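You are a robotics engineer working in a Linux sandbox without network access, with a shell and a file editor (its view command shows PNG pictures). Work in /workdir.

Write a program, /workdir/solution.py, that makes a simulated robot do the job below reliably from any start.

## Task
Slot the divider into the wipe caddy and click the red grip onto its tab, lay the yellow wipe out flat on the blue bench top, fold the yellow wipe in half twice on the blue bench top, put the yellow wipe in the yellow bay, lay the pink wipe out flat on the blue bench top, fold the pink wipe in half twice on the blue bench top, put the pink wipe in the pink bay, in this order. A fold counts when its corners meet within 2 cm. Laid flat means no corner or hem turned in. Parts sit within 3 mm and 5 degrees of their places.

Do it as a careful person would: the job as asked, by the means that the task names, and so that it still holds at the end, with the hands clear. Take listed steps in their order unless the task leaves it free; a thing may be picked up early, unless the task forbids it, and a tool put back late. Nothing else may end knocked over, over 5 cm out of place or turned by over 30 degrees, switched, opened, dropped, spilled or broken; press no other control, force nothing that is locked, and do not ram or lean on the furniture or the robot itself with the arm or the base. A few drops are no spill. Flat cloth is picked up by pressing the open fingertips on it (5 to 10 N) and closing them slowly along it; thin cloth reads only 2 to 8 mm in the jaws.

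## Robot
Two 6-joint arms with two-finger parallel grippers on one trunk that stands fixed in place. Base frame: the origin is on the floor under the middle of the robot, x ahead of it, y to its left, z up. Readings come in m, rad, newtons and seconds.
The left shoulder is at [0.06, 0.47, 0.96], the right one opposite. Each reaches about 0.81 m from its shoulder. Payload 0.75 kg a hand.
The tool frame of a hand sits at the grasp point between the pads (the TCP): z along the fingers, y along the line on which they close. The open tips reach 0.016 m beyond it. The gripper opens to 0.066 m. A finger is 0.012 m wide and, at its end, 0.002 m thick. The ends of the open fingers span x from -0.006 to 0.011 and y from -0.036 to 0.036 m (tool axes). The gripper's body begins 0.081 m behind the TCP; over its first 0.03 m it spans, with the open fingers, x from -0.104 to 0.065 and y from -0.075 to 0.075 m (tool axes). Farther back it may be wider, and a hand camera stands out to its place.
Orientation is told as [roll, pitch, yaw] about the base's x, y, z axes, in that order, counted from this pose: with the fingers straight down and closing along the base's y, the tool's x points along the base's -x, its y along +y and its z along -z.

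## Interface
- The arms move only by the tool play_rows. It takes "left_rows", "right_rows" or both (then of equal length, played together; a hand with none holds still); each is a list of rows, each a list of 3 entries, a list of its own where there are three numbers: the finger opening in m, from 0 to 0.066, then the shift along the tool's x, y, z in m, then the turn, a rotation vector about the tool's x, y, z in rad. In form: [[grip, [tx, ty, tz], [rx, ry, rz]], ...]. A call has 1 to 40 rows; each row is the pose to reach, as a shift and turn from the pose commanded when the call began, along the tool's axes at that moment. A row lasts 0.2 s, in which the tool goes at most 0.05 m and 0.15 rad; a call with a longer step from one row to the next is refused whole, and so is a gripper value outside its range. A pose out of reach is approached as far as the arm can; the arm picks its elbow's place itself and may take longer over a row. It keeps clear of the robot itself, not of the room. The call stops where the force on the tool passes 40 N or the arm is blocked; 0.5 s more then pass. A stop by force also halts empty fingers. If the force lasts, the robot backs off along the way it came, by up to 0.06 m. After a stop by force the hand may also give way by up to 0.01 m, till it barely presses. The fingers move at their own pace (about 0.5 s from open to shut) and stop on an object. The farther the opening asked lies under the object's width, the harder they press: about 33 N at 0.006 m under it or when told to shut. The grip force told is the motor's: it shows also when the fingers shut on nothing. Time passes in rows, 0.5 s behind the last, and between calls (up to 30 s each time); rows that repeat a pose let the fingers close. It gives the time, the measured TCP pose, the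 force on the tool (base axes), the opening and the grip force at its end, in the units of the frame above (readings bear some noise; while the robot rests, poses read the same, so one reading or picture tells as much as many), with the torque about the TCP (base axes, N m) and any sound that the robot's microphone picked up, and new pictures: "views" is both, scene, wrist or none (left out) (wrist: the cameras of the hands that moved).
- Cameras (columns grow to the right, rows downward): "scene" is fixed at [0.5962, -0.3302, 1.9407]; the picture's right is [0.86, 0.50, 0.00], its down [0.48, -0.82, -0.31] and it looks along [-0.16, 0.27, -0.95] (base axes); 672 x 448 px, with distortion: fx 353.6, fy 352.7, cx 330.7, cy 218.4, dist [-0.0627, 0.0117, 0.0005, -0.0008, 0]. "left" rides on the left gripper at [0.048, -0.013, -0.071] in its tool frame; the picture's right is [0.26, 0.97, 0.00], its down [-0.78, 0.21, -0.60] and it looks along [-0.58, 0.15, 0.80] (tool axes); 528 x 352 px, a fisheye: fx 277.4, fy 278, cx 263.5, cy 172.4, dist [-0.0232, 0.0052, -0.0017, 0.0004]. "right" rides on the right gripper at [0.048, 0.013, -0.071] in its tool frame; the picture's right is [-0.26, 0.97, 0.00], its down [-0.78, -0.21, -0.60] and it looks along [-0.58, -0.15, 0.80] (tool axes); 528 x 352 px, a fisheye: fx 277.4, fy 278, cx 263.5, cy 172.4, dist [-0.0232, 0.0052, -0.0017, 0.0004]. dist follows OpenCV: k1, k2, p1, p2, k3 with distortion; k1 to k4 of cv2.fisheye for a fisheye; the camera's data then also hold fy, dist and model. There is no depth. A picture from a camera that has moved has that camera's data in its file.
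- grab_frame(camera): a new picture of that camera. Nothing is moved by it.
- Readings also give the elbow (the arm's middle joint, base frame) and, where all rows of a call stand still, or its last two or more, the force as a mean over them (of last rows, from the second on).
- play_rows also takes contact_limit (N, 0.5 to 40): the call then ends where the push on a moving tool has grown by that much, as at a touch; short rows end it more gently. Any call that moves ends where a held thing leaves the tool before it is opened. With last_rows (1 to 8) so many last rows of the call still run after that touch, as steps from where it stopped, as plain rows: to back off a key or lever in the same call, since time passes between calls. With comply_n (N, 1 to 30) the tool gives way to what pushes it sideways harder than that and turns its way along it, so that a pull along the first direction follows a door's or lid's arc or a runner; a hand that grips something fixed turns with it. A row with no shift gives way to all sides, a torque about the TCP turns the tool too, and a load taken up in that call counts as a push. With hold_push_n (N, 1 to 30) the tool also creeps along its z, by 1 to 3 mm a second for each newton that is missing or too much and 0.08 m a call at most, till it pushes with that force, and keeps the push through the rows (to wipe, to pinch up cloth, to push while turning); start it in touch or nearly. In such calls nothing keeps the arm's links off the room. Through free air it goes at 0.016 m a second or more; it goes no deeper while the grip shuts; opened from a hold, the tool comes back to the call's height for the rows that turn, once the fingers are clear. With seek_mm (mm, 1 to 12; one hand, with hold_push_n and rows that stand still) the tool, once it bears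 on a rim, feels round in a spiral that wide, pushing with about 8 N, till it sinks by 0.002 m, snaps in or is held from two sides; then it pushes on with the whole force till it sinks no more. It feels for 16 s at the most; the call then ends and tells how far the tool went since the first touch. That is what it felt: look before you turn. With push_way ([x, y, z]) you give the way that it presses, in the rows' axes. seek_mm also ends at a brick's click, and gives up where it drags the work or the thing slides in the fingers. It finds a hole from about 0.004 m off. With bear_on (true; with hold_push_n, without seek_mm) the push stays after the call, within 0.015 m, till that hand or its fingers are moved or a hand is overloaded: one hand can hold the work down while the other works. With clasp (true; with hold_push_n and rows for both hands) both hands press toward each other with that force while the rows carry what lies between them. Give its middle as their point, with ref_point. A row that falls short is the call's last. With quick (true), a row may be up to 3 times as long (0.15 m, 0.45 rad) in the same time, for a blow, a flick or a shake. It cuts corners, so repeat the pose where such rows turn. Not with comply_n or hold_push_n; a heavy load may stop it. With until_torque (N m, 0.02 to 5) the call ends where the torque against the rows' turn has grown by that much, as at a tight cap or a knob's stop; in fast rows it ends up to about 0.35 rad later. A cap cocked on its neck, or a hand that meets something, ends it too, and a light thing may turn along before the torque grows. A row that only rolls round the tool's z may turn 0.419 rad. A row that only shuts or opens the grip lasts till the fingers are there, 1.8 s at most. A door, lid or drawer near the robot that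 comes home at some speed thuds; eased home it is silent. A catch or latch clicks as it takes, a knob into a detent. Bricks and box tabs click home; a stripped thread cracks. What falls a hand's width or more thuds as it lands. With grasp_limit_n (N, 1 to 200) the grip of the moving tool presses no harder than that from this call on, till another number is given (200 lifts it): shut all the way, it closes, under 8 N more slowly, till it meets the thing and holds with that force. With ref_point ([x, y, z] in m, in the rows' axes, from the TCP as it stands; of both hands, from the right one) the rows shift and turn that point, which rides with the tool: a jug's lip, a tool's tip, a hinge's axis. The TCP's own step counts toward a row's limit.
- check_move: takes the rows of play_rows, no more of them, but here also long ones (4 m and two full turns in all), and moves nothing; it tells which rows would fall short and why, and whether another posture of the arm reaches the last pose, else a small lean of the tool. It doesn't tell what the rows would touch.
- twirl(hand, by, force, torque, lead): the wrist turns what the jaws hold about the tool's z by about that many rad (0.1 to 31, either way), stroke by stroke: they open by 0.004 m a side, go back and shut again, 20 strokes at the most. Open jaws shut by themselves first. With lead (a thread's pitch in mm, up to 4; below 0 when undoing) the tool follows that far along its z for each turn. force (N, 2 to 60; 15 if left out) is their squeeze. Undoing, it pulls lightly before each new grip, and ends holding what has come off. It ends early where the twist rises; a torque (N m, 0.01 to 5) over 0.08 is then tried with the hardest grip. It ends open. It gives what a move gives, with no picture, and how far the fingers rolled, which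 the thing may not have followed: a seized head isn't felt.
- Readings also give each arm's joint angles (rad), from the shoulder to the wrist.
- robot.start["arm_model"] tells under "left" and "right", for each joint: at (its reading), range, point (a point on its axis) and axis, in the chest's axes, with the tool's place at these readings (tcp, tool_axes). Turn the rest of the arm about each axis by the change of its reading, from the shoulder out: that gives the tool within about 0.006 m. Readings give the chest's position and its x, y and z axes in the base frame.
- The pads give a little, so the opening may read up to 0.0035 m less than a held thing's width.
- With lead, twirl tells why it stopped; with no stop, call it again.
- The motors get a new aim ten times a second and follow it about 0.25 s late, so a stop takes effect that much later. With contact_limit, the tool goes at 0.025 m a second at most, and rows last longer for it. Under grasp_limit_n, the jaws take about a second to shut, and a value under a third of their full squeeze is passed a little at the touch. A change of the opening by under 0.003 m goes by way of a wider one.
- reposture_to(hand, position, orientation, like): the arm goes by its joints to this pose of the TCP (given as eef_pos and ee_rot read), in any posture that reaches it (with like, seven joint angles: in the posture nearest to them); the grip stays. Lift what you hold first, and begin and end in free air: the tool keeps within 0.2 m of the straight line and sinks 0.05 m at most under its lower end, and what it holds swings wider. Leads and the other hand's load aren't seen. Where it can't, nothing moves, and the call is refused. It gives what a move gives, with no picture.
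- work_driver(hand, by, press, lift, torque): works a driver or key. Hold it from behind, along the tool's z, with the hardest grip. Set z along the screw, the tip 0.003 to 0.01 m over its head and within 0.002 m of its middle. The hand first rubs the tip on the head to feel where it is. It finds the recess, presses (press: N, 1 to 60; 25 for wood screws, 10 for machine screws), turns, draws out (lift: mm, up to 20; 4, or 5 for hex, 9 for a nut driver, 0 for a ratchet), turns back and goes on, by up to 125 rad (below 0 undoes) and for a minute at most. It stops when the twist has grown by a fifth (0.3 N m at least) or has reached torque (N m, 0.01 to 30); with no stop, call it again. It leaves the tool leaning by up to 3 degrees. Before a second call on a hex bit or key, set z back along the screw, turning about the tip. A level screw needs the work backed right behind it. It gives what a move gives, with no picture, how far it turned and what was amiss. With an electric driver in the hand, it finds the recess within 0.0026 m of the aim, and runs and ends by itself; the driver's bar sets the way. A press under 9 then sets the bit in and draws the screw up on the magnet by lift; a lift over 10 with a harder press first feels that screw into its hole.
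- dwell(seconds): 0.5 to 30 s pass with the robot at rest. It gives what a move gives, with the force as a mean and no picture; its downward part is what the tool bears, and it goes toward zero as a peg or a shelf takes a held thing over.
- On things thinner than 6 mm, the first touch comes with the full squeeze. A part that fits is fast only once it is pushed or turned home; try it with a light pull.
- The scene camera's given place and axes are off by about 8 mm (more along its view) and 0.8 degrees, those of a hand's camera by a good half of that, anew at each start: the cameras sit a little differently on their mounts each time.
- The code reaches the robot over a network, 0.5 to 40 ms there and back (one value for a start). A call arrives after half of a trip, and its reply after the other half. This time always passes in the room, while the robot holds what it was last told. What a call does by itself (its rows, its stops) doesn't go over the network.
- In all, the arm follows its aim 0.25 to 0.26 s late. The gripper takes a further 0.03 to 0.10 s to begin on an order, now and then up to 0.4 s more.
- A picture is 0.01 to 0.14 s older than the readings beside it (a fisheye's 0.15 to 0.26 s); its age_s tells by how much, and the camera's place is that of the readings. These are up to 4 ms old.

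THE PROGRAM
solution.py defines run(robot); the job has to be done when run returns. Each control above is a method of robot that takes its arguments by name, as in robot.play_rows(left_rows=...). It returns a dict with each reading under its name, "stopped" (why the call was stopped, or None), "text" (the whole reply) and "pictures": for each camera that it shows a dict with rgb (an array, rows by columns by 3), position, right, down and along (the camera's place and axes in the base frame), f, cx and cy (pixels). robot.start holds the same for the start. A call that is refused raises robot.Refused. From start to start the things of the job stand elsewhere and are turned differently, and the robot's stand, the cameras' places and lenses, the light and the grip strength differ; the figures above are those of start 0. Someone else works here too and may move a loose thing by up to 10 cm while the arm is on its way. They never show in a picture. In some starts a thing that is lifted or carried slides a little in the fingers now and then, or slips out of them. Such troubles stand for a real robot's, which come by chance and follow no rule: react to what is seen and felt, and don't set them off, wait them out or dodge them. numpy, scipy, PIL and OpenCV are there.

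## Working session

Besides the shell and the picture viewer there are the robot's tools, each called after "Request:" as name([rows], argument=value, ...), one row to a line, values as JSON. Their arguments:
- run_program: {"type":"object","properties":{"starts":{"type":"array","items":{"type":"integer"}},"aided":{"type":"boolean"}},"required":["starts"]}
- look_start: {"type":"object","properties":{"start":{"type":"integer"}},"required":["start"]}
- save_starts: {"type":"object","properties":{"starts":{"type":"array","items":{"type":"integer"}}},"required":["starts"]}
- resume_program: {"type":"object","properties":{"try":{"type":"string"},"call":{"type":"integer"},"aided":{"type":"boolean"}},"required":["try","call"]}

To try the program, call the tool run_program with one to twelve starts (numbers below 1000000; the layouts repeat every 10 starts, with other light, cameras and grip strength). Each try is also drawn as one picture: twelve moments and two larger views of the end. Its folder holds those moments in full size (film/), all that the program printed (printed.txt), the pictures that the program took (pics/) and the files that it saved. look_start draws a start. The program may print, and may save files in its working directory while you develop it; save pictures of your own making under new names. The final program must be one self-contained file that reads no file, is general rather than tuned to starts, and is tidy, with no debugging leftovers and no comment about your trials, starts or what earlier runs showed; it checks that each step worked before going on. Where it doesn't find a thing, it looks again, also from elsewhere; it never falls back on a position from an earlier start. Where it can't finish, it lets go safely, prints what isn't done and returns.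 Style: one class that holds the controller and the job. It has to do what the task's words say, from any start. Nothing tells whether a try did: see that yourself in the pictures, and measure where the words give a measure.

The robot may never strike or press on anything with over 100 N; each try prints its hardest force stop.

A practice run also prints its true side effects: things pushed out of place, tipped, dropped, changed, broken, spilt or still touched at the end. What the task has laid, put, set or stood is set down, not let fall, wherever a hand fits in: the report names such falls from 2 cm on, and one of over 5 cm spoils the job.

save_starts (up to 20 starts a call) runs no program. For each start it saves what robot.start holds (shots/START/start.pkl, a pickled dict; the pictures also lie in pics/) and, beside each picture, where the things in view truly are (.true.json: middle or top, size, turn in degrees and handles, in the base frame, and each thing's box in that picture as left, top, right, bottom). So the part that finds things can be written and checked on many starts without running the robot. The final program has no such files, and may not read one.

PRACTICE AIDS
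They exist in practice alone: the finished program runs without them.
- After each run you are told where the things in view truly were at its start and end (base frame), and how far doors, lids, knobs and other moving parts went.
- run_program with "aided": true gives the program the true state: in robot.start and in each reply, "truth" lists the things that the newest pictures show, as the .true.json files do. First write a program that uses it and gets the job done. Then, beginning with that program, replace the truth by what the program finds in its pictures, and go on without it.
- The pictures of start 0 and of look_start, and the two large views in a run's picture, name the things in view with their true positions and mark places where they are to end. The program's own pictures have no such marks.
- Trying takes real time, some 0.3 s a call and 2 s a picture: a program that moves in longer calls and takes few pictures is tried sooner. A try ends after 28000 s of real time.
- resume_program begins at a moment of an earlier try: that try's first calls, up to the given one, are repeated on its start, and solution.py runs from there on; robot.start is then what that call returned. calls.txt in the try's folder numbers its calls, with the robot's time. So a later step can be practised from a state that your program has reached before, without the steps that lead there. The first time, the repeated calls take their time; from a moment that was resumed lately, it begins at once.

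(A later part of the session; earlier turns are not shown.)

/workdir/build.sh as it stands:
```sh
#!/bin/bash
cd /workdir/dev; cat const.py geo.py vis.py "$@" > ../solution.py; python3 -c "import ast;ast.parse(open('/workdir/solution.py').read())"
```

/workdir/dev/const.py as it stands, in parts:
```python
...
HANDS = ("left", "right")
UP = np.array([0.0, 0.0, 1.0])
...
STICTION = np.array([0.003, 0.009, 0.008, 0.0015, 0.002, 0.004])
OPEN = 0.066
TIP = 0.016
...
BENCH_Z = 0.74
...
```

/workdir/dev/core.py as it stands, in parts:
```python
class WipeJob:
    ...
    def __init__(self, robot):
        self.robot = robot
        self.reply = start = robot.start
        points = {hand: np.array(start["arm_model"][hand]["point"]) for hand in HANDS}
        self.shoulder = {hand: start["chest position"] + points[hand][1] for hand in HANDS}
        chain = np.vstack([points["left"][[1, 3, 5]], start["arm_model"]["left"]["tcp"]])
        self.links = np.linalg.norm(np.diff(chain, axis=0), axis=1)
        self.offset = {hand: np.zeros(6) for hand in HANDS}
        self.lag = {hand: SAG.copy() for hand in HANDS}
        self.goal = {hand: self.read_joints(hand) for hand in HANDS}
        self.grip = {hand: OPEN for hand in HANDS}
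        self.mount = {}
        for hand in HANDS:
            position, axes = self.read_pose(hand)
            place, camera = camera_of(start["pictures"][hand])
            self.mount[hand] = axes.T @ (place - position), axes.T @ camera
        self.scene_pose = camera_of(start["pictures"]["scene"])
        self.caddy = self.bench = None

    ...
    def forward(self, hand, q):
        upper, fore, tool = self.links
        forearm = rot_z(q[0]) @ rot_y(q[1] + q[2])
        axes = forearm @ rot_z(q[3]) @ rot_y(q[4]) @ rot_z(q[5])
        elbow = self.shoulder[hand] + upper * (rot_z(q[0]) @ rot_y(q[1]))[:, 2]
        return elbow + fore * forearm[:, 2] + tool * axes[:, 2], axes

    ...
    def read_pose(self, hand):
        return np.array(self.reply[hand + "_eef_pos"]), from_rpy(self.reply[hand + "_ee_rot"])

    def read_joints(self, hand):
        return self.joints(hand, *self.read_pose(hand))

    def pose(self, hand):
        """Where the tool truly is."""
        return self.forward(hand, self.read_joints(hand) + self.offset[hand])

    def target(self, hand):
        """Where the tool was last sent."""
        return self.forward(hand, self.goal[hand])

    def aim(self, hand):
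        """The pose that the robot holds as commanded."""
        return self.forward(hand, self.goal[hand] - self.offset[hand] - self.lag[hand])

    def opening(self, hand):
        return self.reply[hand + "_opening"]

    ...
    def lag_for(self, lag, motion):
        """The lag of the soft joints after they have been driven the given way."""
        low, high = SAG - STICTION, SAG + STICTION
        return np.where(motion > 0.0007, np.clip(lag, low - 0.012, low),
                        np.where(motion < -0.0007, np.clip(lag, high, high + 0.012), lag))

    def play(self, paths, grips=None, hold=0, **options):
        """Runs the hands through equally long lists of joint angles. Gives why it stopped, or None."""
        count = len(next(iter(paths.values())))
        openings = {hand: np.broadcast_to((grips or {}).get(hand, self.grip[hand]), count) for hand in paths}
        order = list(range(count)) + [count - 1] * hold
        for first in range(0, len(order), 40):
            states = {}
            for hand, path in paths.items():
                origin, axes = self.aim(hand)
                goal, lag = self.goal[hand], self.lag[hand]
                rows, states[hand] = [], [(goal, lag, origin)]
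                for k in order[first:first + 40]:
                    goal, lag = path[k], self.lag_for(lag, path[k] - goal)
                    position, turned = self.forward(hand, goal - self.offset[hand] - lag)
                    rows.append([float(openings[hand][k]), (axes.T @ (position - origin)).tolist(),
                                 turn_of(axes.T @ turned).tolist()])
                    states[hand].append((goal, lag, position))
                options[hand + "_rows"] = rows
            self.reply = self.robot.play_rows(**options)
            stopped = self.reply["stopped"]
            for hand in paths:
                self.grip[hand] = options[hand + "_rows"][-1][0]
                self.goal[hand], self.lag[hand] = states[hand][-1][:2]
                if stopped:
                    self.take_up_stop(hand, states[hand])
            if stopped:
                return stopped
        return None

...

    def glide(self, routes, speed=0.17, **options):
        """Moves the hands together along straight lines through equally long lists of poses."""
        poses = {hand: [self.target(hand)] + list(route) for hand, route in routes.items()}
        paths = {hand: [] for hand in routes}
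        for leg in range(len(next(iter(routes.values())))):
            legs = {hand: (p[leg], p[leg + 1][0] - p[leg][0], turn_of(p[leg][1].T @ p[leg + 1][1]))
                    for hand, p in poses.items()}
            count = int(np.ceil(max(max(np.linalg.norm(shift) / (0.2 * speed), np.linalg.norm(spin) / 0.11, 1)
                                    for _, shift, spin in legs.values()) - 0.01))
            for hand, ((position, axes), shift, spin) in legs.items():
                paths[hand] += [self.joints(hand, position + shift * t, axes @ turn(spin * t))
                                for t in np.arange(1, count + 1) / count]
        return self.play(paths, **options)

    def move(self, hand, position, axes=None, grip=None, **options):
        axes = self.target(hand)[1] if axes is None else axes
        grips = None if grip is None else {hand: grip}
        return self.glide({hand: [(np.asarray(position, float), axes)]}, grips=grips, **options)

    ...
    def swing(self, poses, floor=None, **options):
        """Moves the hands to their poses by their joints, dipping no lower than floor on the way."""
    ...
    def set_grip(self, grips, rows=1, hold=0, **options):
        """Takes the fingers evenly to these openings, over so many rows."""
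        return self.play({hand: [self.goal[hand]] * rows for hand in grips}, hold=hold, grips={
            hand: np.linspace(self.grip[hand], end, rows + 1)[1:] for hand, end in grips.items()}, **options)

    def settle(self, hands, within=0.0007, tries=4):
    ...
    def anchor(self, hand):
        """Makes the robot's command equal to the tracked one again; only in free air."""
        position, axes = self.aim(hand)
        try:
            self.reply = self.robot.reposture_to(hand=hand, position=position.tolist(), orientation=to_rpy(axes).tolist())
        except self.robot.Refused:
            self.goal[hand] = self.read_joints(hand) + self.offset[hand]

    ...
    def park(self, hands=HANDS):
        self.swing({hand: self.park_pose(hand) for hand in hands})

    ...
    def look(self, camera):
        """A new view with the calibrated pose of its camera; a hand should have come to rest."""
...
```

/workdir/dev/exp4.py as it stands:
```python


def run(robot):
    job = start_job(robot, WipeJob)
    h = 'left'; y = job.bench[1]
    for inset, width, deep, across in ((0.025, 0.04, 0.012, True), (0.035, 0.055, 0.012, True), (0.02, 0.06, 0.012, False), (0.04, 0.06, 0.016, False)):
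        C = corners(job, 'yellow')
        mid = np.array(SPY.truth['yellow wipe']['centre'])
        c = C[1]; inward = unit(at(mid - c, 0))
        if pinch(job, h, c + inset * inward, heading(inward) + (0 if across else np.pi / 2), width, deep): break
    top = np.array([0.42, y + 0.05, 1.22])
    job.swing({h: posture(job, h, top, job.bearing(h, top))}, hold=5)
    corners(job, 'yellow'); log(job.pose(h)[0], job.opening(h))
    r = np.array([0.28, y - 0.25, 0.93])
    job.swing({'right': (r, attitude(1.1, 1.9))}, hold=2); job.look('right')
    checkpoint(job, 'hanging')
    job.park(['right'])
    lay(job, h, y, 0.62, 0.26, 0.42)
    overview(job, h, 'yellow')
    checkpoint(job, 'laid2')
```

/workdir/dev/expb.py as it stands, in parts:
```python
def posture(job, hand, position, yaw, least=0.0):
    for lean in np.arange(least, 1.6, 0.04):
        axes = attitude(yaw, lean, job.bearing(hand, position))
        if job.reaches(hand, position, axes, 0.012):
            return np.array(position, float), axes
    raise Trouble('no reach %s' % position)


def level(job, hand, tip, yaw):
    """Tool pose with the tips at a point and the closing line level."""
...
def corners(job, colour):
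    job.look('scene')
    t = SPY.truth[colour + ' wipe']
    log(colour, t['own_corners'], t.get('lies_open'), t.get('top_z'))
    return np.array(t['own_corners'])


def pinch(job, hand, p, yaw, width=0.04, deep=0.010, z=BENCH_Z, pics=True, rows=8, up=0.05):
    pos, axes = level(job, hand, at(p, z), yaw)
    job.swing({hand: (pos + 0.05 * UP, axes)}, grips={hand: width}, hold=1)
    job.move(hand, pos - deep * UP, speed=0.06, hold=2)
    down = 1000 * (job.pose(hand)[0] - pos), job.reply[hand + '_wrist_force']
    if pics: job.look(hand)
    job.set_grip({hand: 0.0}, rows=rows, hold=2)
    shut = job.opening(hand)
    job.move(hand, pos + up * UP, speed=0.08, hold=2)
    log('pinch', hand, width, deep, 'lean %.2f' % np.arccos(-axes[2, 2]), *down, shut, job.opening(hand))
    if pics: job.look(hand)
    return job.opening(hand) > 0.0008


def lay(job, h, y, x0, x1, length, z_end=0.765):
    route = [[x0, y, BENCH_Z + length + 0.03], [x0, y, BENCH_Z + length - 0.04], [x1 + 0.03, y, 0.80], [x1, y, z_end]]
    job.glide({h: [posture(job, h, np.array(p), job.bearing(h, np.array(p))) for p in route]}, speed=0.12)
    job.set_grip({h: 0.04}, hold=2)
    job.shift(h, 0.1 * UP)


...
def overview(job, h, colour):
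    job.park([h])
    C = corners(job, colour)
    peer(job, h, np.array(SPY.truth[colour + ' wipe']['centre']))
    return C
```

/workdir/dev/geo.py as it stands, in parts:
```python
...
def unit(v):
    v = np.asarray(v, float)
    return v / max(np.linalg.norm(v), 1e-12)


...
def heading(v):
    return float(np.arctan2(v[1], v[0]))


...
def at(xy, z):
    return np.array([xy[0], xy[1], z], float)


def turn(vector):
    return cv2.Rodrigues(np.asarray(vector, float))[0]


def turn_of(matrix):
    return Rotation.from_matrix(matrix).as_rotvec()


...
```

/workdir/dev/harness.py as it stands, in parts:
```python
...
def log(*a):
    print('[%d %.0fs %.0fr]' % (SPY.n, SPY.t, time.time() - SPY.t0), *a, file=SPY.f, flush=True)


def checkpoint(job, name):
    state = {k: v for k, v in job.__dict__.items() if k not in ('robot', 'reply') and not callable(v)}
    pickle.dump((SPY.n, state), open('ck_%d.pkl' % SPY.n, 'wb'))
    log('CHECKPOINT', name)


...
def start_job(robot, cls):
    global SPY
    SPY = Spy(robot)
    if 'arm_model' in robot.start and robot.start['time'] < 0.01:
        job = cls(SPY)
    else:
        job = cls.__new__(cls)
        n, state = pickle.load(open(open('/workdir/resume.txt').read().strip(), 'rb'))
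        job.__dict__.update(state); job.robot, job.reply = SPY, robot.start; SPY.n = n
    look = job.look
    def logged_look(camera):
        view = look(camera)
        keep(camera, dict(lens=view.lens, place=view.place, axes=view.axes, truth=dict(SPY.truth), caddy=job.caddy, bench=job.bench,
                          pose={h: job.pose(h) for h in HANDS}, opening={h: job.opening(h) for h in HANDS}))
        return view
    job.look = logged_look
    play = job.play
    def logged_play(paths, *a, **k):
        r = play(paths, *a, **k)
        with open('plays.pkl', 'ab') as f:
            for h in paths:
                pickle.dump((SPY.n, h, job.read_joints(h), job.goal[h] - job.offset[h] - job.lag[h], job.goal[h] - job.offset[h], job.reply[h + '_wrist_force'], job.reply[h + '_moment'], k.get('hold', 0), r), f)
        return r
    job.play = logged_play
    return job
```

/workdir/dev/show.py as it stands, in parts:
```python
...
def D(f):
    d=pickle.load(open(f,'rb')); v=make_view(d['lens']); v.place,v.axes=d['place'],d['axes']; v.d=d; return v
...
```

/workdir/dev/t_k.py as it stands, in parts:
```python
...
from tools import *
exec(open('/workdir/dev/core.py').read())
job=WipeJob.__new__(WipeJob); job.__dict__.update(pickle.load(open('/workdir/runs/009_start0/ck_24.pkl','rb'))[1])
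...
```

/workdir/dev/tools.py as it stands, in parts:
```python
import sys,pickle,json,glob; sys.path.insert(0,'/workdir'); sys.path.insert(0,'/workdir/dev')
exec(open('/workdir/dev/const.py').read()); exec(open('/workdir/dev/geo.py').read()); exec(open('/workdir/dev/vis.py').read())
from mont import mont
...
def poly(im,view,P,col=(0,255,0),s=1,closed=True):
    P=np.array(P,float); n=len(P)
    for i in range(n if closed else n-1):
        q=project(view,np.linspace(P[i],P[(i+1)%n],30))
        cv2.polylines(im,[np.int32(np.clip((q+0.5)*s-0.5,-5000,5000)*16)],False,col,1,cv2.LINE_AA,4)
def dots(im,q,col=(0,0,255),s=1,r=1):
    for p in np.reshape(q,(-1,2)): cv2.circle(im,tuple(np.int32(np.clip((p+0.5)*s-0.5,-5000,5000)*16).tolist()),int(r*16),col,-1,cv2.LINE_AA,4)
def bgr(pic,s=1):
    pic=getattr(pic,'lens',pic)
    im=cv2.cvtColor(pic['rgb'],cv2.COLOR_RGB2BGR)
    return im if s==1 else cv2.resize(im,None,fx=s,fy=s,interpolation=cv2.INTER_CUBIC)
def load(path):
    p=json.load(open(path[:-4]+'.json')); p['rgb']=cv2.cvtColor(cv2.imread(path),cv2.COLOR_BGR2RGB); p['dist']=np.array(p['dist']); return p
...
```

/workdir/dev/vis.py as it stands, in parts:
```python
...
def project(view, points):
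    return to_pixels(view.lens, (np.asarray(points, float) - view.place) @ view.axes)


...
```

```bash
cd /workdir; grep -rh "stopped in\|STOP" runs/00[2-7]*/printed.txt runs/00[2-7]*/log.txt 2>/dev/null | cut -c1-300 | sort | uniq -c | head; python3 - <<'EOF'
import pickle
s=pickle.load(open('/workdir/shots/0/start.pkl','rb'))
print(s['arm_model']['left']['range'])
EOF
cat dev/exp2.py | head -50
```

```text
      1 stopped in row 8 (right hand): the force on the tool changed by as much as was asked; the commanded pose now lies on the row's line, as far along as the tool got
      3 stopped in row 9 (right hand): the force on the tool changed by as much as was asked; the commanded pose now lies on the row's line, as far along as the tool got
[[-3.05433, 3.05433], [-1.81514, 1.22173], [0.0, 0.0], [0.03491, 3.10669], [-3.05433, 3.05433], [-1.8326, 2.19911], [-3.05433, 3.05433]]
import pickle, time
class J:
    def __init__(s, robot):
        s.r=robot; s.last=robot.start
        m=robot.start['arm_model']; c=np.array(robot.start['chest position'])
        s.S={h:c+m[h]['point'][1] for h in HANDS}
        P=np.array(m['left']['point']); s.L1=np.linalg.norm(P[3]-P[1]); s.L2=np.linalg.norm(P[5]-P[3]); s.L3=np.linalg.norm(m['left']['tcp']-P[5])
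        
        s.cmd={}; s.grip={h:0.066 for h in HANDS}; s.log=[]
    def ik(s,h,p,R):
        w=p-s.L3*R[:,2]-s.S[h]; d=np.linalg.norm(w)
        if d>s.L1+s.L2-0.004: return None
        a1=heading(w); b=np.arctan2(np.hypot(w[0],w[1]),w[2])
        a2=b-np.arccos((s.L1**2+d*d-s.L2**2)/(2*s.L1*d)); a3=b+np.arccos((s.L2**2+d*d-s.L1**2)/(2*s.L2*d))
        M=(rot_z(a1)@rot_y(a3)).T@R
        return np.array([a1,a2,a3-a2,np.arctan2(M[1,2],M[0,2]),np.arccos(M[2,2]),np.arctan2(M[2,1],-M[2,0])])
    def meas(s,h): return np.array(s.last[h+'_eef_pos']),from_rpy(s.last[h+'_ee_rot'])
    def rec(s,h,tag):
        s.log.append(dict(h=h,tag=tag,cmd=s.cmd[h],meas=s.meas(h),qc=s.ik(h,*s.cmd[h]),qm=s.ik(h,*s.meas(h)),last={k:v for k,v in s.last.items()}))
    def rep(s,h,p,R):
        t0=s.last['time']
        s.last=s.r.reposture_to(hand=h,position=list(p),orientation=list(to_rpy(R))); s.cmd[h]=(np.array(p),R); s.rec(h,'rep')
        ('rep',s.last['time']-t0,np.round(1000*(s.meas(h)[0]-p),1))
    def move(s,h,p,R,g=None,step=0.04,hold=0,**kw):
        p=np.array(p,float); p0,R0=s.cmd[h]; d=R0.T@(p-p0); w=turn_of(R0.T@R)
        assert s.ik(h,p,R) is not None,(p,)
        N=int(max(1,np.ceil(np.linalg.norm(d)/step),np.ceil(np.linalg.norm(w)/0.14)))
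        if g is not None: s.grip[h]=g
        kw[h+'_rows']=[[s.grip[h],list(d*min(1,(i+1)/N)),list(w*min(1,(i+1)/N))] for i in range(N+hold)]
        s.last=s.r.play_rows(**kw); s.cmd[h]=(p,R); s.rec(h,'move')
        return s.last

def run(robot):
    j=J(robot); rng=np.random.default_rng(0)
    j.rep('left',np.array([0.3,0.55,1.0]),attitude(0))
    j.rep('right',np.array([0.4,-0.3,0.95]),attitude(0))
    for h in ('right','left'):
        n=0; sg=1 if h=='right' else -1
        while n<(26 if h=='right' else 20):
            p=np.array([rng.uniform(0.25,0.6),rng.uniform(-0.5,0.1) if h=='right' else rng.uniform(-0.1,0.3),rng.uniform(0.86,0.98)])
            az=heading(p-j.S[h]); toc=heading(np.array([0.5,-0.25,0])-p)
            yaw=az+rng.uniform(-1.5,1.5) if h=='right' and p[1]<-0.15 else (toc+rng.uniform(-0.7,0.7))
            if abs(wrap(yaw-az))>2.2: continue
            R=attitude(yaw,rng.uniform(0,0.6),az+rng.uniform(-0.6,0.6))
            p0,R0=j.cmd[h]; w=turn_of(R0.T@R)
            qs=[j.ik(h,p0+(p-p0)*t,R0@turn(w*t)) for t in np.linspace(0,1,8)]
            if any(q is None or abs(q[5])>2.8 or abs(q[3])>1.5 or q[4]<0.3 for q in qs): continue
            j.move(h,p,R,hold=2,views='wrist'); n+=1
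        if h=='right': j.rep('right',np.array([0.3,-0.55,1.0]),attitude(0))
    pickle.dump(j.log,open('log.pkl','wb'))
```

```bash
cd /workdir; python3 - <<'EOF'
s=open('dev/core.py').read()
a=s.index('    def aim(self, hand):'); b=s.index('    def opening(')
s=s[:a]+'''    def command(self, hand, goal, lag, push):
        """The pose to command so that the soft joints come to goal and bear down with push newtons."""
        strain = np.zeros(6)
        if push:
            heights = [self.forward(hand, goal + step)[0][2] for step in np.vstack([np.zeros(6), 1e-5 * np.eye(6)])]
            strain = -push * (np.array(heights[1:]) - heights[0]) / 1e-5 / STIFFNESS
        return self.forward(hand, goal - self.offset[hand] - lag + strain)

    def aim(self, hand):
        """The pose that the robot holds as commanded."""
        return self.command(hand, self.goal[hand], self.lag[hand], self.push[hand])

'''+s[b:]
a=s.index('    def play(self'); b=s.index('    def glide(')
s=s[:a]+'''    def play(self, paths, grips=None, pushes=None, hold=0, **options):
        """Runs the hands through equally long lists of joint angles. Gives why it stopped, or None.

        grips and pushes give a hand's opening and downward force, for all rows or for each."""
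        count = len(next(iter(paths.values())))
        openings = {hand: np.broadcast_to((grips or {}).get(hand, self.grip[hand]), count) for hand in paths}
        forces = {hand: np.broadcast_to((pushes or {}).get(hand, 0.0), count) for hand in paths}
        order = list(range(count)) + [count - 1] * hold
        for first in range(0, len(order), 40):
            states = {}
            for hand, path in paths.items():
                origin, axes = self.aim(hand)
                goal, lag = self.goal[hand], self.lag[hand]
                rows, states[hand] = [], [(goal, lag, origin)]
                for k in order[first:first + 40]:
                    goal, lag = path[k], self.lag_for(lag, path[k] - goal)
                    position, turned = self.command(hand, goal, lag, forces[hand][k])
                    rows.append([float(openings[hand][k]), (axes.T @ (position - origin)).tolist(),
                                 turn_of(axes.T @ turned).tolist()])
                    states[hand].append((goal, lag, position))
                options[hand + "_rows"] = rows
            self.reply = self.robot.play_rows(**options)
            stopped = self.reply["stopped"]
            for hand in paths:
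                self.grip[hand], self.push[hand] = openings[hand][k], forces[hand][k]
                self.goal[hand], self.lag[hand] = states[hand][-1][:2]
                if stopped:
                    self.take_up_stop(hand, states[hand])
            if stopped:
                return stopped
        return None

    def take_up_stop(self, hand, states):
        """After a touch the command lies on the rows' way, as far as the tool got; else where it is."""
        self.push[hand] = 0.0
        if "row's line" not in self.reply["stopped"]:
            self.goal[hand], self.lag[hand] = self.read_joints(hand) + self.offset[hand], np.zeros(6)
            return
        goals, lags, positions = (np.array(column) for column in zip(*states))
        steps = np.linspace(0, len(states) - 1, 20 * len(states))

        def between(values, step):
            return np.stack([np.interp(step, np.arange(len(values)), column) for column in values.T], -1)

        nearest = steps[np.argmin(np.linalg.norm(between(positions, steps) - self.read_pose(hand)[0], axis=1))]
        self.goal[hand], self.lag[hand] = between(goals, nearest), between(lags, nearest)

'''+s[b:]
s=s.replace('''        self.grip = {hand: OPEN for hand in HANDS}
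''','''        self.grip = {hand: OPEN for hand in HANDS}
        self.push = {hand: 0.0 for hand in HANDS}
''')
s=s.replace('''            hand: np.linspace(self.grip[hand], end, rows + 1)[1:] for hand, end in grips.items()}, **options)''','''            hand: np.linspace(self.grip[hand], end, rows + 1)[1:] for hand, end in grips.items()},
            pushes=dict(self.push), **options)''')
open('dev/core.py','w').write(s)
s=open('dev/const.py').read()
s=s.replace("OPEN = 0.066","STIFFNESS = np.array([125.0, 125.0, 125.0, 50.0, 50.0, 30.0])\nOPEN = 0.066")
open('dev/const.py','w').write(s)
s=open('dev/harness.py').read()
s=s.replace("SPY.n = n\n","SPY.n = n\n        job.__dict__.setdefault('push', {h: 0.0 for h in HANDS})\n")
open('dev/harness.py','w').write(s)
s=open('dev/expb.py').read()
a=s.index('def pinch'); b=s.index('def lay(')
s=s[:a]+'''def pinch(job, hand, p, yaw, width=0.04, push=8, z=BENCH_Z, pics=True, rows=8, up=0.05):
    pos, axes = level(job, hand, at(p, z), yaw)
    job.swing({hand: (pos + 0.05 * UP, axes)}, grips={hand: width})
    job.anchor(hand)
    job.move(hand, pos, speed=0.06)
    job.play({hand: [job.goal[hand]] * 2}, pushes={hand: [push / 2, push]}, hold=1)
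    down = 1000 * (job.pose(hand)[0] - pos), job.reply[hand + '_wrist_force'], 'roll %.1f' % (1000 * job.pose(hand)[1][2, 1])
    if pics: job.look(hand)
    job.set_grip({hand: 0.0}, rows=rows, hold=1)
    shut = job.opening(hand)
    job.move(hand, pos + up * UP, speed=0.08, hold=2)
    log('pinch', hand, width, push, 'lean %.2f' % np.arccos(-axes[2, 2]), *down, shut, job.opening(hand))
    if pics: job.look(hand)
    return job.opening(hand) > 0.0008


'''+s[b:]
open('dev/expb.py','w').write(s)
open('dev/exp4.py','w').write('''

def both(job, mid, span, yaws, **kw):
    out = {}
    for h, s in (('left', 1), ('right', -1)):
        p = np.array(mid) + [0, s * span / 2, 0]
        out[h] = posture(job, h, p, yaws[h])
    return out


def run(robot):
    job = start_job(robot, WipeJob)
    y = job.bench[1] - 0.0
    for h in HANDS: job.anchor(h)
    C = corners(job, 'yellow')
    mid = np.array(SPY.truth['yellow wipe']['centre'])
    c = C[0]; inward = unit(np.array([-1, -0.3, 0]))
    pinch(job, 'left', c + 0.03 * inward, heading(inward), 0.055)
    job.swing({'left': posture(job, 'left', np.array([0.42, 0.17, 0.80]), -0.7)})
    C = corners(job, 'yellow')
    mid = np.array(SPY.truth['yellow wipe']['centre'])
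    c = C[1]; inward = unit(at(mid - c, 0))
    pinch(job, 'right', c + 0.035 * inward, heading(inward), 0.055)
    yaws = {'left': -0.7, 'right': 0.7}
    job.swing(both(job, [0.38, y, 0.85], 0.19, yaws))
    job.swing(both(job, [0.46, y, 1.02], 0.2, yaws), hold=4)
    corners(job, 'yellow'); log(job.pose('left')[0], job.pose('right')[0])
    checkpoint(job, 'two')
    route = [both(job, p, 0.2, yaws) for p in ([0.5, y, 0.99], [0.5, y, 0.94], [0.33, y, 0.79], [0.28, y, 0.762])]
    job.glide({h: [r[h] for r in route] for h in HANDS}, speed=0.1, hold=2)
    corners(job, 'yellow')
    job.set_grip({h: 0.055 for h in HANDS}, rows=4, hold=1)
    job.glide({h: [(job.target(h)[0] + 0.08 * UP, job.target(h)[1])] for h in HANDS})
    job.park()
    overview(job, 'left', 'yellow')
    checkpoint(job, 'flat')
''')
EOF
./build.sh core.py harness.py expb.py exp4.py; echo /workdir/runs/011_start0/ck_64.pkl > resume.txt
```

```text
(no output)
```

Request:
resume_program(try="011_start0", call=64, aided=true)

```text
start 0: the program crashed; ended at 182 s after 20 calls; force stops 0; side effects: wp yellow is still touched; picture: runs/012_start0/film.png
truly, at the start (base frame, m): divider middle [0.617, -0.428, 0.779], turned -16.0 degrees; red grip middle [0.433, -0.501, 0.751], turned -13.0 degrees; yellow wipe middle [0.337, 0.4, 0.765], its own corners [[0.321, 0.513, 0.741], [0.325, 0.408, 0.745], [0.435, 0.328, 0.754], [0.25, 0.416, 0.775]], 28% lying open; blue bench top top [0.51, 0.05, 0.74], turned -90.0 degrees; yellow bay top [0.355, -0.25, 0.744], turned -90.0 degrees; pink wipe middle [0.569, 0.405, 0.762], its own corners [[0.605, 0.476, 0.745], [0.536, 0.43, 0.745], [0.515, 0.291, 0.777], [0.682, 0.417, 0.745]], 27% lying open; pink bay top [0.555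, -0.25, 0.744], turned -90.0 degrees; white wash tray middle [0.346, 0.354, 0.752], turned -92.0 degrees; divider rest middle [0.617, -0.428, 0.752], turned -16.0 degrees
truly, at the end (base frame, m): divider middle [0.617, -0.428, 0.779], turned -16.0 degrees; red grip middle [0.433, -0.501, 0.751], turned -13.0 degrees; yellow wipe middle [0.374, 0.085, 0.748], its own corners [[0.451, 0.194, 0.741], [0.293, 0.019, 0.741], [0.402, 0.188, 0.796], [0.505, -0.035, 0.751]], 41% lying open; blue bench top top [0.51, 0.05, 0.74], turned -90.0 degrees; yellow bay top [0.355, -0.25, 0.744], turned -90.0 degrees; pink wipe middle [0.569, 0.405, 0.762], its own corners [[0.605, 0.476, 0.745], [0.536, 0.43, 0.745], [0.515, 0.291, 0.777], [0.682, 0.417, 0.745]], 27% lying open; pink bay top [0.555, -0.25, 0.744], turned -90.0 degrees; white wash tray middle [0.346, 0.354, 0.752], turned -92.0 degrees; black wash tray middle [0.596, 0.422, 0.752], turned -85.0 degrees; wipe caddy middle [0.455, -0.25, 0.76], turned -90.0 degrees
Traceback (most recent call last):
  File "solution.py", line 891, in run
    pinch(job, 'right', c + 0.035 * inward, heading(inward), 0.055)
    ~~~~~^^^^^^^^^^^^^^^^^^^^^^^^^^^^^^^^^^^^^^^^^^^^^^^^^^^^^^^^^^
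  File "solution.py", line 841, in pinch
    job.move(hand, pos + up * UP, speed=0.08, hold=2)
    ~~~~~~~~^^^^^^^^^^^^^^^^^^^^^^^^^^^^^^^^^^^^^^^^^
  File "solution.py", line 566, in move
    return self.glide({hand: [(np.asarray(position, float), axes)]}, grips=grips, **options)
           ~~~~~~~~~~^^^^^^^^^^^^^^^^^^^^^^^^^^^^^^^^^^^^^^^^^^^^^^^^^^^^^^^^^^^^^^^^^^^^^^^
  File "solution.py", line 561, in glide
    return self.play(paths, **options)
           ~~~~~~~~~^^^^^^^^^^^^^^^^^^
  File "solution.py", line 797, in logged_play
    r = play(paths, *a, **k)
  File "solution.py", line 523, in play
    self.reply = self.robot.play_rows(**options)
                 ~~~~~~~~~~~~~~~~~~~~^^^^^^^^^^^
  File "solution.py", line 752, in call
    reply = getattr(self._r, name)(**kw)
Refused: row 1 steps farther than a row can; nothing moved
```

```bash
cd /workdir; r=$(ls -t runs | head -1); cat runs/$r/log.txt; python3 dev/show.py $r 3 0.8 68-
```

```text
[67 152s 2r] yellow [[0.436, 0.072, 0.746], [0.266, -0.006, 0.763], [0.397, 0.031, 0.751], [0.503, -0.021, 0.756]] 0.3 0.789
[74 169s 45r] pinch left 0.055 8 lean 0.00 [-0.0413 -0.1878  0.9902] [1.6, -1.6, 25.2] roll 3.6 0.0068 0.0015
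[77 171s 54r] yellow [[0.449, 0.193, 0.741], [0.29, 0.013, 0.743], [0.406, 0.176, 0.808], [0.505, -0.037, 0.747]] 0.4 0.808
```

View /workdir/v/m.png

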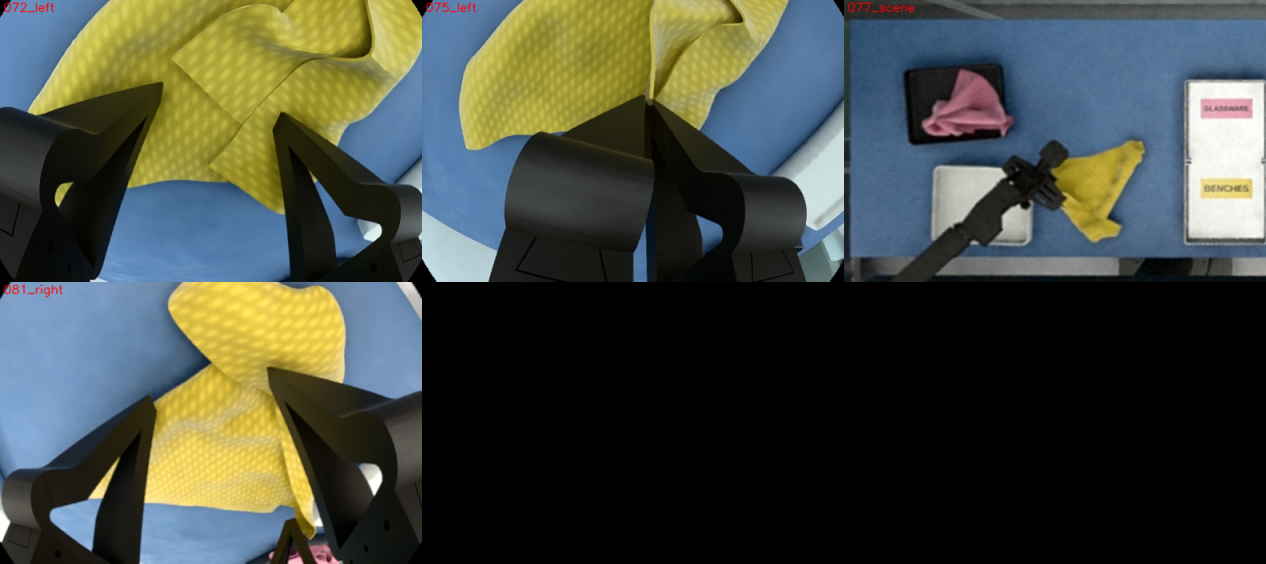

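```bash
cd /workdir; python3 - <<'EOF'
s=open('dev/core.py').read()
a=s.index('    def play(self'); b=s.index('    def glide(')
s=s[:a]+'''    def play(self, paths, grips=None, pushes=None, hold=0, **options):
        """Runs the hands through equally long lists of joint angles. Gives why it stopped, or None.

        grips and pushes give a hand's opening and downward force, for all rows or for each."""
        count = len(next(iter(paths.values())))
        states = {}
        for hand, path in paths.items():
            openings = np.broadcast_to((grips or {}).get(hand, self.grip[hand]), count)
            forces = np.broadcast_to((pushes or {}).get(hand, 0.0), count)
            states[hand] = [np.r_[self.goal[hand], self.lag[hand], self.push[hand], self.grip[hand]]]
            for goal, force, opening in zip(path, forces, openings):
                last = states[hand][-1]
                states[hand].append(np.r_[goal, self.lag_for(last[6:12], goal - last[:6]), force, opening])
        steps = [0.0]
        for k in range(count):
            ends = [[self.command(hand, states[hand][k + i]) for i in (0, 1)] for hand in paths]
            parts = int(max(max(np.linalg.norm(b[0] - a[0]) / 0.046, np.linalg.norm(turn_of(a[1].T @ b[1])) / 0.14)
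                            for a, b in ends)) + 1
            steps += [k + (i + 1) / parts for i in range(parts)]
        steps += [count] * hold
        for first in range(0, len(steps) - 1, 40):
            part = steps[first:first + 41]
            for hand in paths:
                origin, axes = self.aim(hand)
                rows = options[hand + "_rows"] = []
                for state in between(states[hand], part[1:]):
                    position, turned = self.command(hand, state)
                    rows.append([float(state[13]), (axes.T @ (position - origin)).tolist(),
                                 turn_of(axes.T @ turned).tolist()])
            self.reply = self.robot.play_rows(**options)
            for hand in paths:
                self.take_up(hand, between(states[hand], np.linspace(part[0], part[-1], 200)))
            if self.reply["stopped"]:
                break
        return self.reply["stopped"]

    def take_up(self, hand, states):
        """Notes which command stands after a call that was to run through these states."""
        stopped, state = self.reply["stopped"], states[-1]
        if stopped:
            here = self.read_pose(hand)[0]
            state = min(states, key=lambda state: np.linalg.norm(self.command(hand, state)[0] - here))
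            if "row's line" not in stopped:
                state = np.r_[self.read_joints(hand) + self.offset[hand], np.zeros(7), state[13]]
        self.goal[hand], self.lag[hand], self.push[hand], self.grip[hand] = state[:6], state[6:12], state[12], state[13]

'''+s[b:]
a=s.index('    def command(self'); b=s.index('    def opening(')
s=s[:a]+'''    def command(self, hand, state):
        """The pose to command for a state: the joints' goal, their lag and a downward push."""
        goal, lag, push = state[:6], state[6:12], state[12]
        strain = np.zeros(6)
        if push:
            heights = [self.forward(hand, goal + step)[0][2] for step in np.vstack([np.zeros(6), 1e-5 * np.eye(6)])]
            strain = -push * (np.array(heights[1:]) - heights[0]) / 1e-5 / STIFFNESS
        return self.forward(hand, goal - self.offset[hand] - lag + strain)

    def aim(self, hand):
        """The pose that the robot holds as commanded."""
        return self.command(hand, np.r_[self.goal[hand], self.lag[hand], self.push[hand]])

'''+s[b:]
open('dev/core.py','w').write(s)
s=open('dev/const.py').read()
s=s.replace("[125.0, 125.0, 125.0, 50.0, 50.0, 30.0]","[250.0, 250.0, 250.0, 80.0, 80.0, 50.0]")
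open('dev/const.py','w').write(s)
s=open('dev/geo.py').read()
s=s.replace('''def turn(vector):''','''def between(rows, steps):
    """Rows of a table at fractional indices."""
    return np.stack([np.interp(steps, np.arange(len(rows)), column) for column in np.transpose(rows)], -1)


def turn(vector):''')
open('dev/geo.py','w').write(s)
EOF
./build.sh core.py harness.py expb.py exp4.py
```

```text
(no output)
```

Request:
resume_program(try="011_start0", call=64, aided=true)

```text
start 0: the program ran to its end; ended at 204 s after 33 calls; force stops 0; side effects: none; picture: runs/013_start0/film.png
truly, at the start (base frame, m): divider middle [0.617, -0.428, 0.779], turned -16.0 degrees; red grip middle [0.433, -0.501, 0.751], turned -13.0 degrees; yellow wipe middle [0.337, 0.4, 0.765], its own corners [[0.321, 0.513, 0.741], [0.325, 0.408, 0.745], [0.435, 0.328, 0.754], [0.25, 0.416, 0.775]], 28% lying open; blue bench top top [0.51, 0.05, 0.74], turned -90.0 degrees; yellow bay top [0.355, -0.25, 0.744], turned -90.0 degrees; pink wipe middle [0.569, 0.405, 0.762], its own corners [[0.605, 0.476, 0.745], [0.536, 0.43, 0.745], [0.515, 0.291, 0.777], [0.682, 0.417, 0.745]], 27% lying open; pink bay top [0.555, -0.25, 0.744], turned -90.0 degrees; white wash tray middle [0.346, 0.354, 0.752], turned -92.0 degrees; divider rest middle [0.617, -0.428, 0.752], turned -16.0 degrees
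truly, at the end (base frame, m): divider middle [0.617, -0.428, 0.779], turned -16.0 degrees; red grip middle [0.433, -0.501, 0.751], turned -13.0 degrees; yellow wipe middle [0.423, 0.142, 0.752], its own corners [[0.544, 0.175, 0.742], [0.451, 0.241, 0.746], [0.253, 0.179, 0.749], [0.504, 0.124, 0.777]], 38% lying open; blue bench top top [0.51, 0.05, 0.74], turned -90.0 degrees; yellow bay top [0.355, -0.25, 0.744], turned -90.0 degrees; pink wipe middle [0.569, 0.405, 0.762], its own corners [[0.605, 0.476, 0.745], [0.536, 0.43, 0.745], [0.515, 0.291, 0.777], [0.682, 0.417, 0.745]], 27% lying open; pink bay top [0.555, -0.25, 0.744], turned -90.0 degrees; white wash tray middle [0.346, 0.354, 0.752], turned -92.0 degrees; black wash tray middle [0.596, 0.422, 0.752], turned -85.0 degrees; wipe caddy middle [0.455, -0.25, 0.76], turned -90.0 degrees
```

```bash
cd /workdir; r=$(ls -t runs | head -1); cat runs/$r/log.txt; python3 dev/show.py $r 3 0.8 76-
```

```text
[67 152s 2r] yellow [[0.436, 0.072, 0.746], [0.266, -0.006, 0.763], [0.397, 0.031, 0.751], [0.503, -0.021, 0.756]] 0.3 0.789
[74 164s 32r] pinch left 0.055 8 lean 0.00 [ 0.235  -0.5972  1.1748] [-6.3, 5.6, 16.4] roll 1.6 0.0015 0.0011
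[77 167s 42r] yellow [[0.451, 0.19, 0.741], [0.293, 0.01, 0.744], [0.403, 0.175, 0.805], [0.504, -0.041, 0.746]] 0.4 0.805
[83 181s 81r] pinch right 0.055 8 lean 0.00 [ 4.4902 16.1439 29.7462] [1.6, 5.3, 23.9] roll 28.4 0.0 0.0
[87 185s 95r] yellow [[0.547, 0.174, 0.741], [0.453, 0.24, 0.753], [0.443, 0.161, 1.017], [0.528, 0.123, 0.755]] 0.2 1.017
[87 185s 95r] [0.4603 0.1454 1.0172] [ 0.4609 -0.0521  1.0228]
[87 185s 95r] CHECKPOINT two
[89 190s 110r] yellow [[0.544, 0.175, 0.742], [0.451, 0.241, 0.746], [0.26, 0.163, 0.757], [0.5, 0.127, 0.781]] 0.39 0.782
[94 199s 123r] yellow [[0.544, 0.175, 0.742], [0.451, 0.241, 0.746], [0.253, 0.179, 0.749], [0.504, 0.124, 0.777]] 0.38 0.782
[96 204s 128r] CHECKPOINT flat
```

View /workdir/v/m.png

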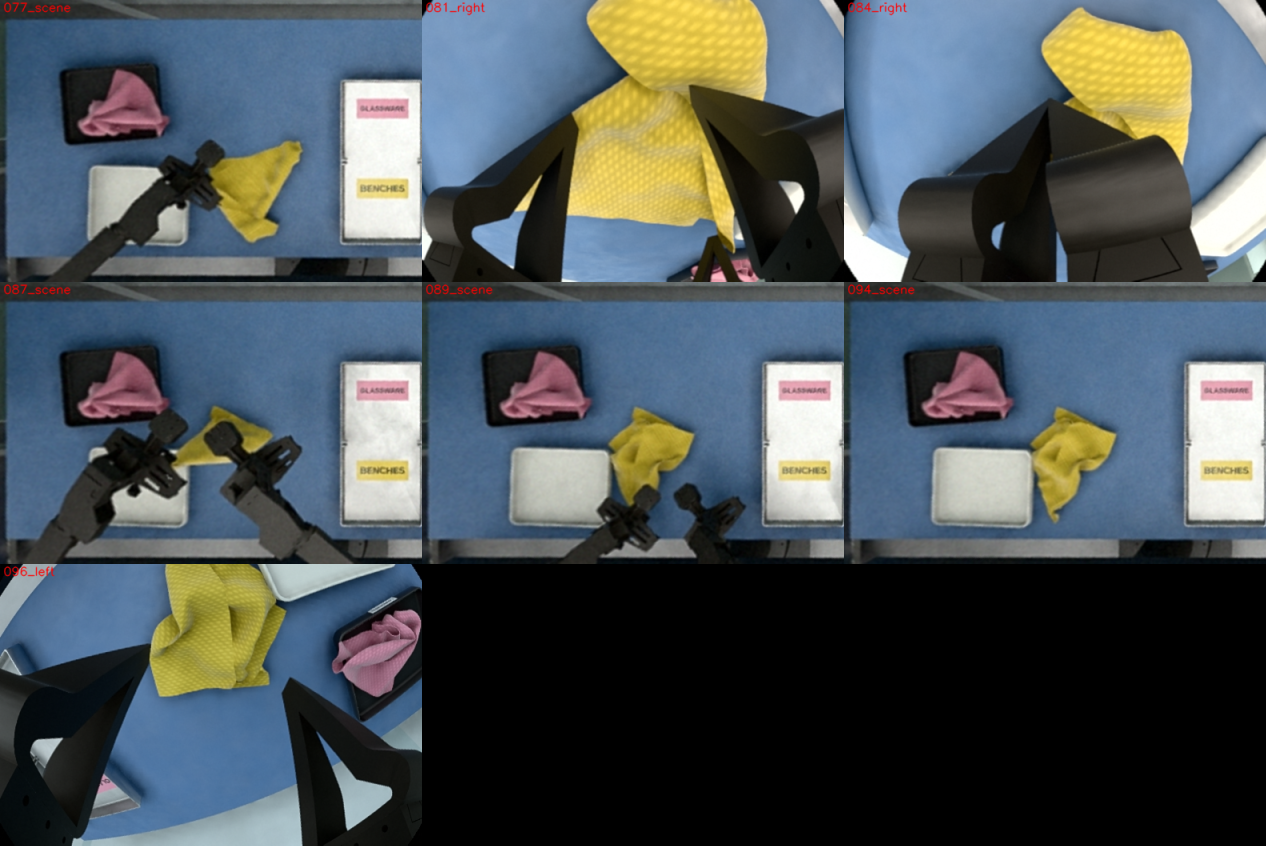

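```bash
cd /workdir; ls runs/013_start0/film | head -20; python3 - <<'EOF'
import sys; sys.path.insert(0,'/workdir/dev')
from show import *
v=D('runs/013_start0/dbg/089_scene.pkl'); s=4
im=bgr(v,s)
for h in HANDS:
    p,R=v.d['pose'][h]
    for z in (-0.081,-0.111):
        poly(im,v,[p+R@[x,y,z] for x,y in((-0.104,-0.075),(0.065,-0.075),(0.065,0.075),(-0.104,0.075))],(0,255,0),s)
    dots(im,project(v,[p,p+R@[0.048,0,-0.071],p+R@[0,0,-0.2]]),(0,0,255),s,4)
poly(im,v,[[0.17,-0.6,0.83],[0.17,0.6,0.83]],(255,0,255),s,False)
cv2.imwrite('v/a.png',im[60*s:290*s,170*s:420*s])
EOF
```

```text
00_150s.png
01_152s.png
02_163s.png
03_163s.png
04_167s.png
05_176s.png
06_185s.png
07_185s.png
08_190s.png
09_190s.png
10_199s.png
11_204s.png
```

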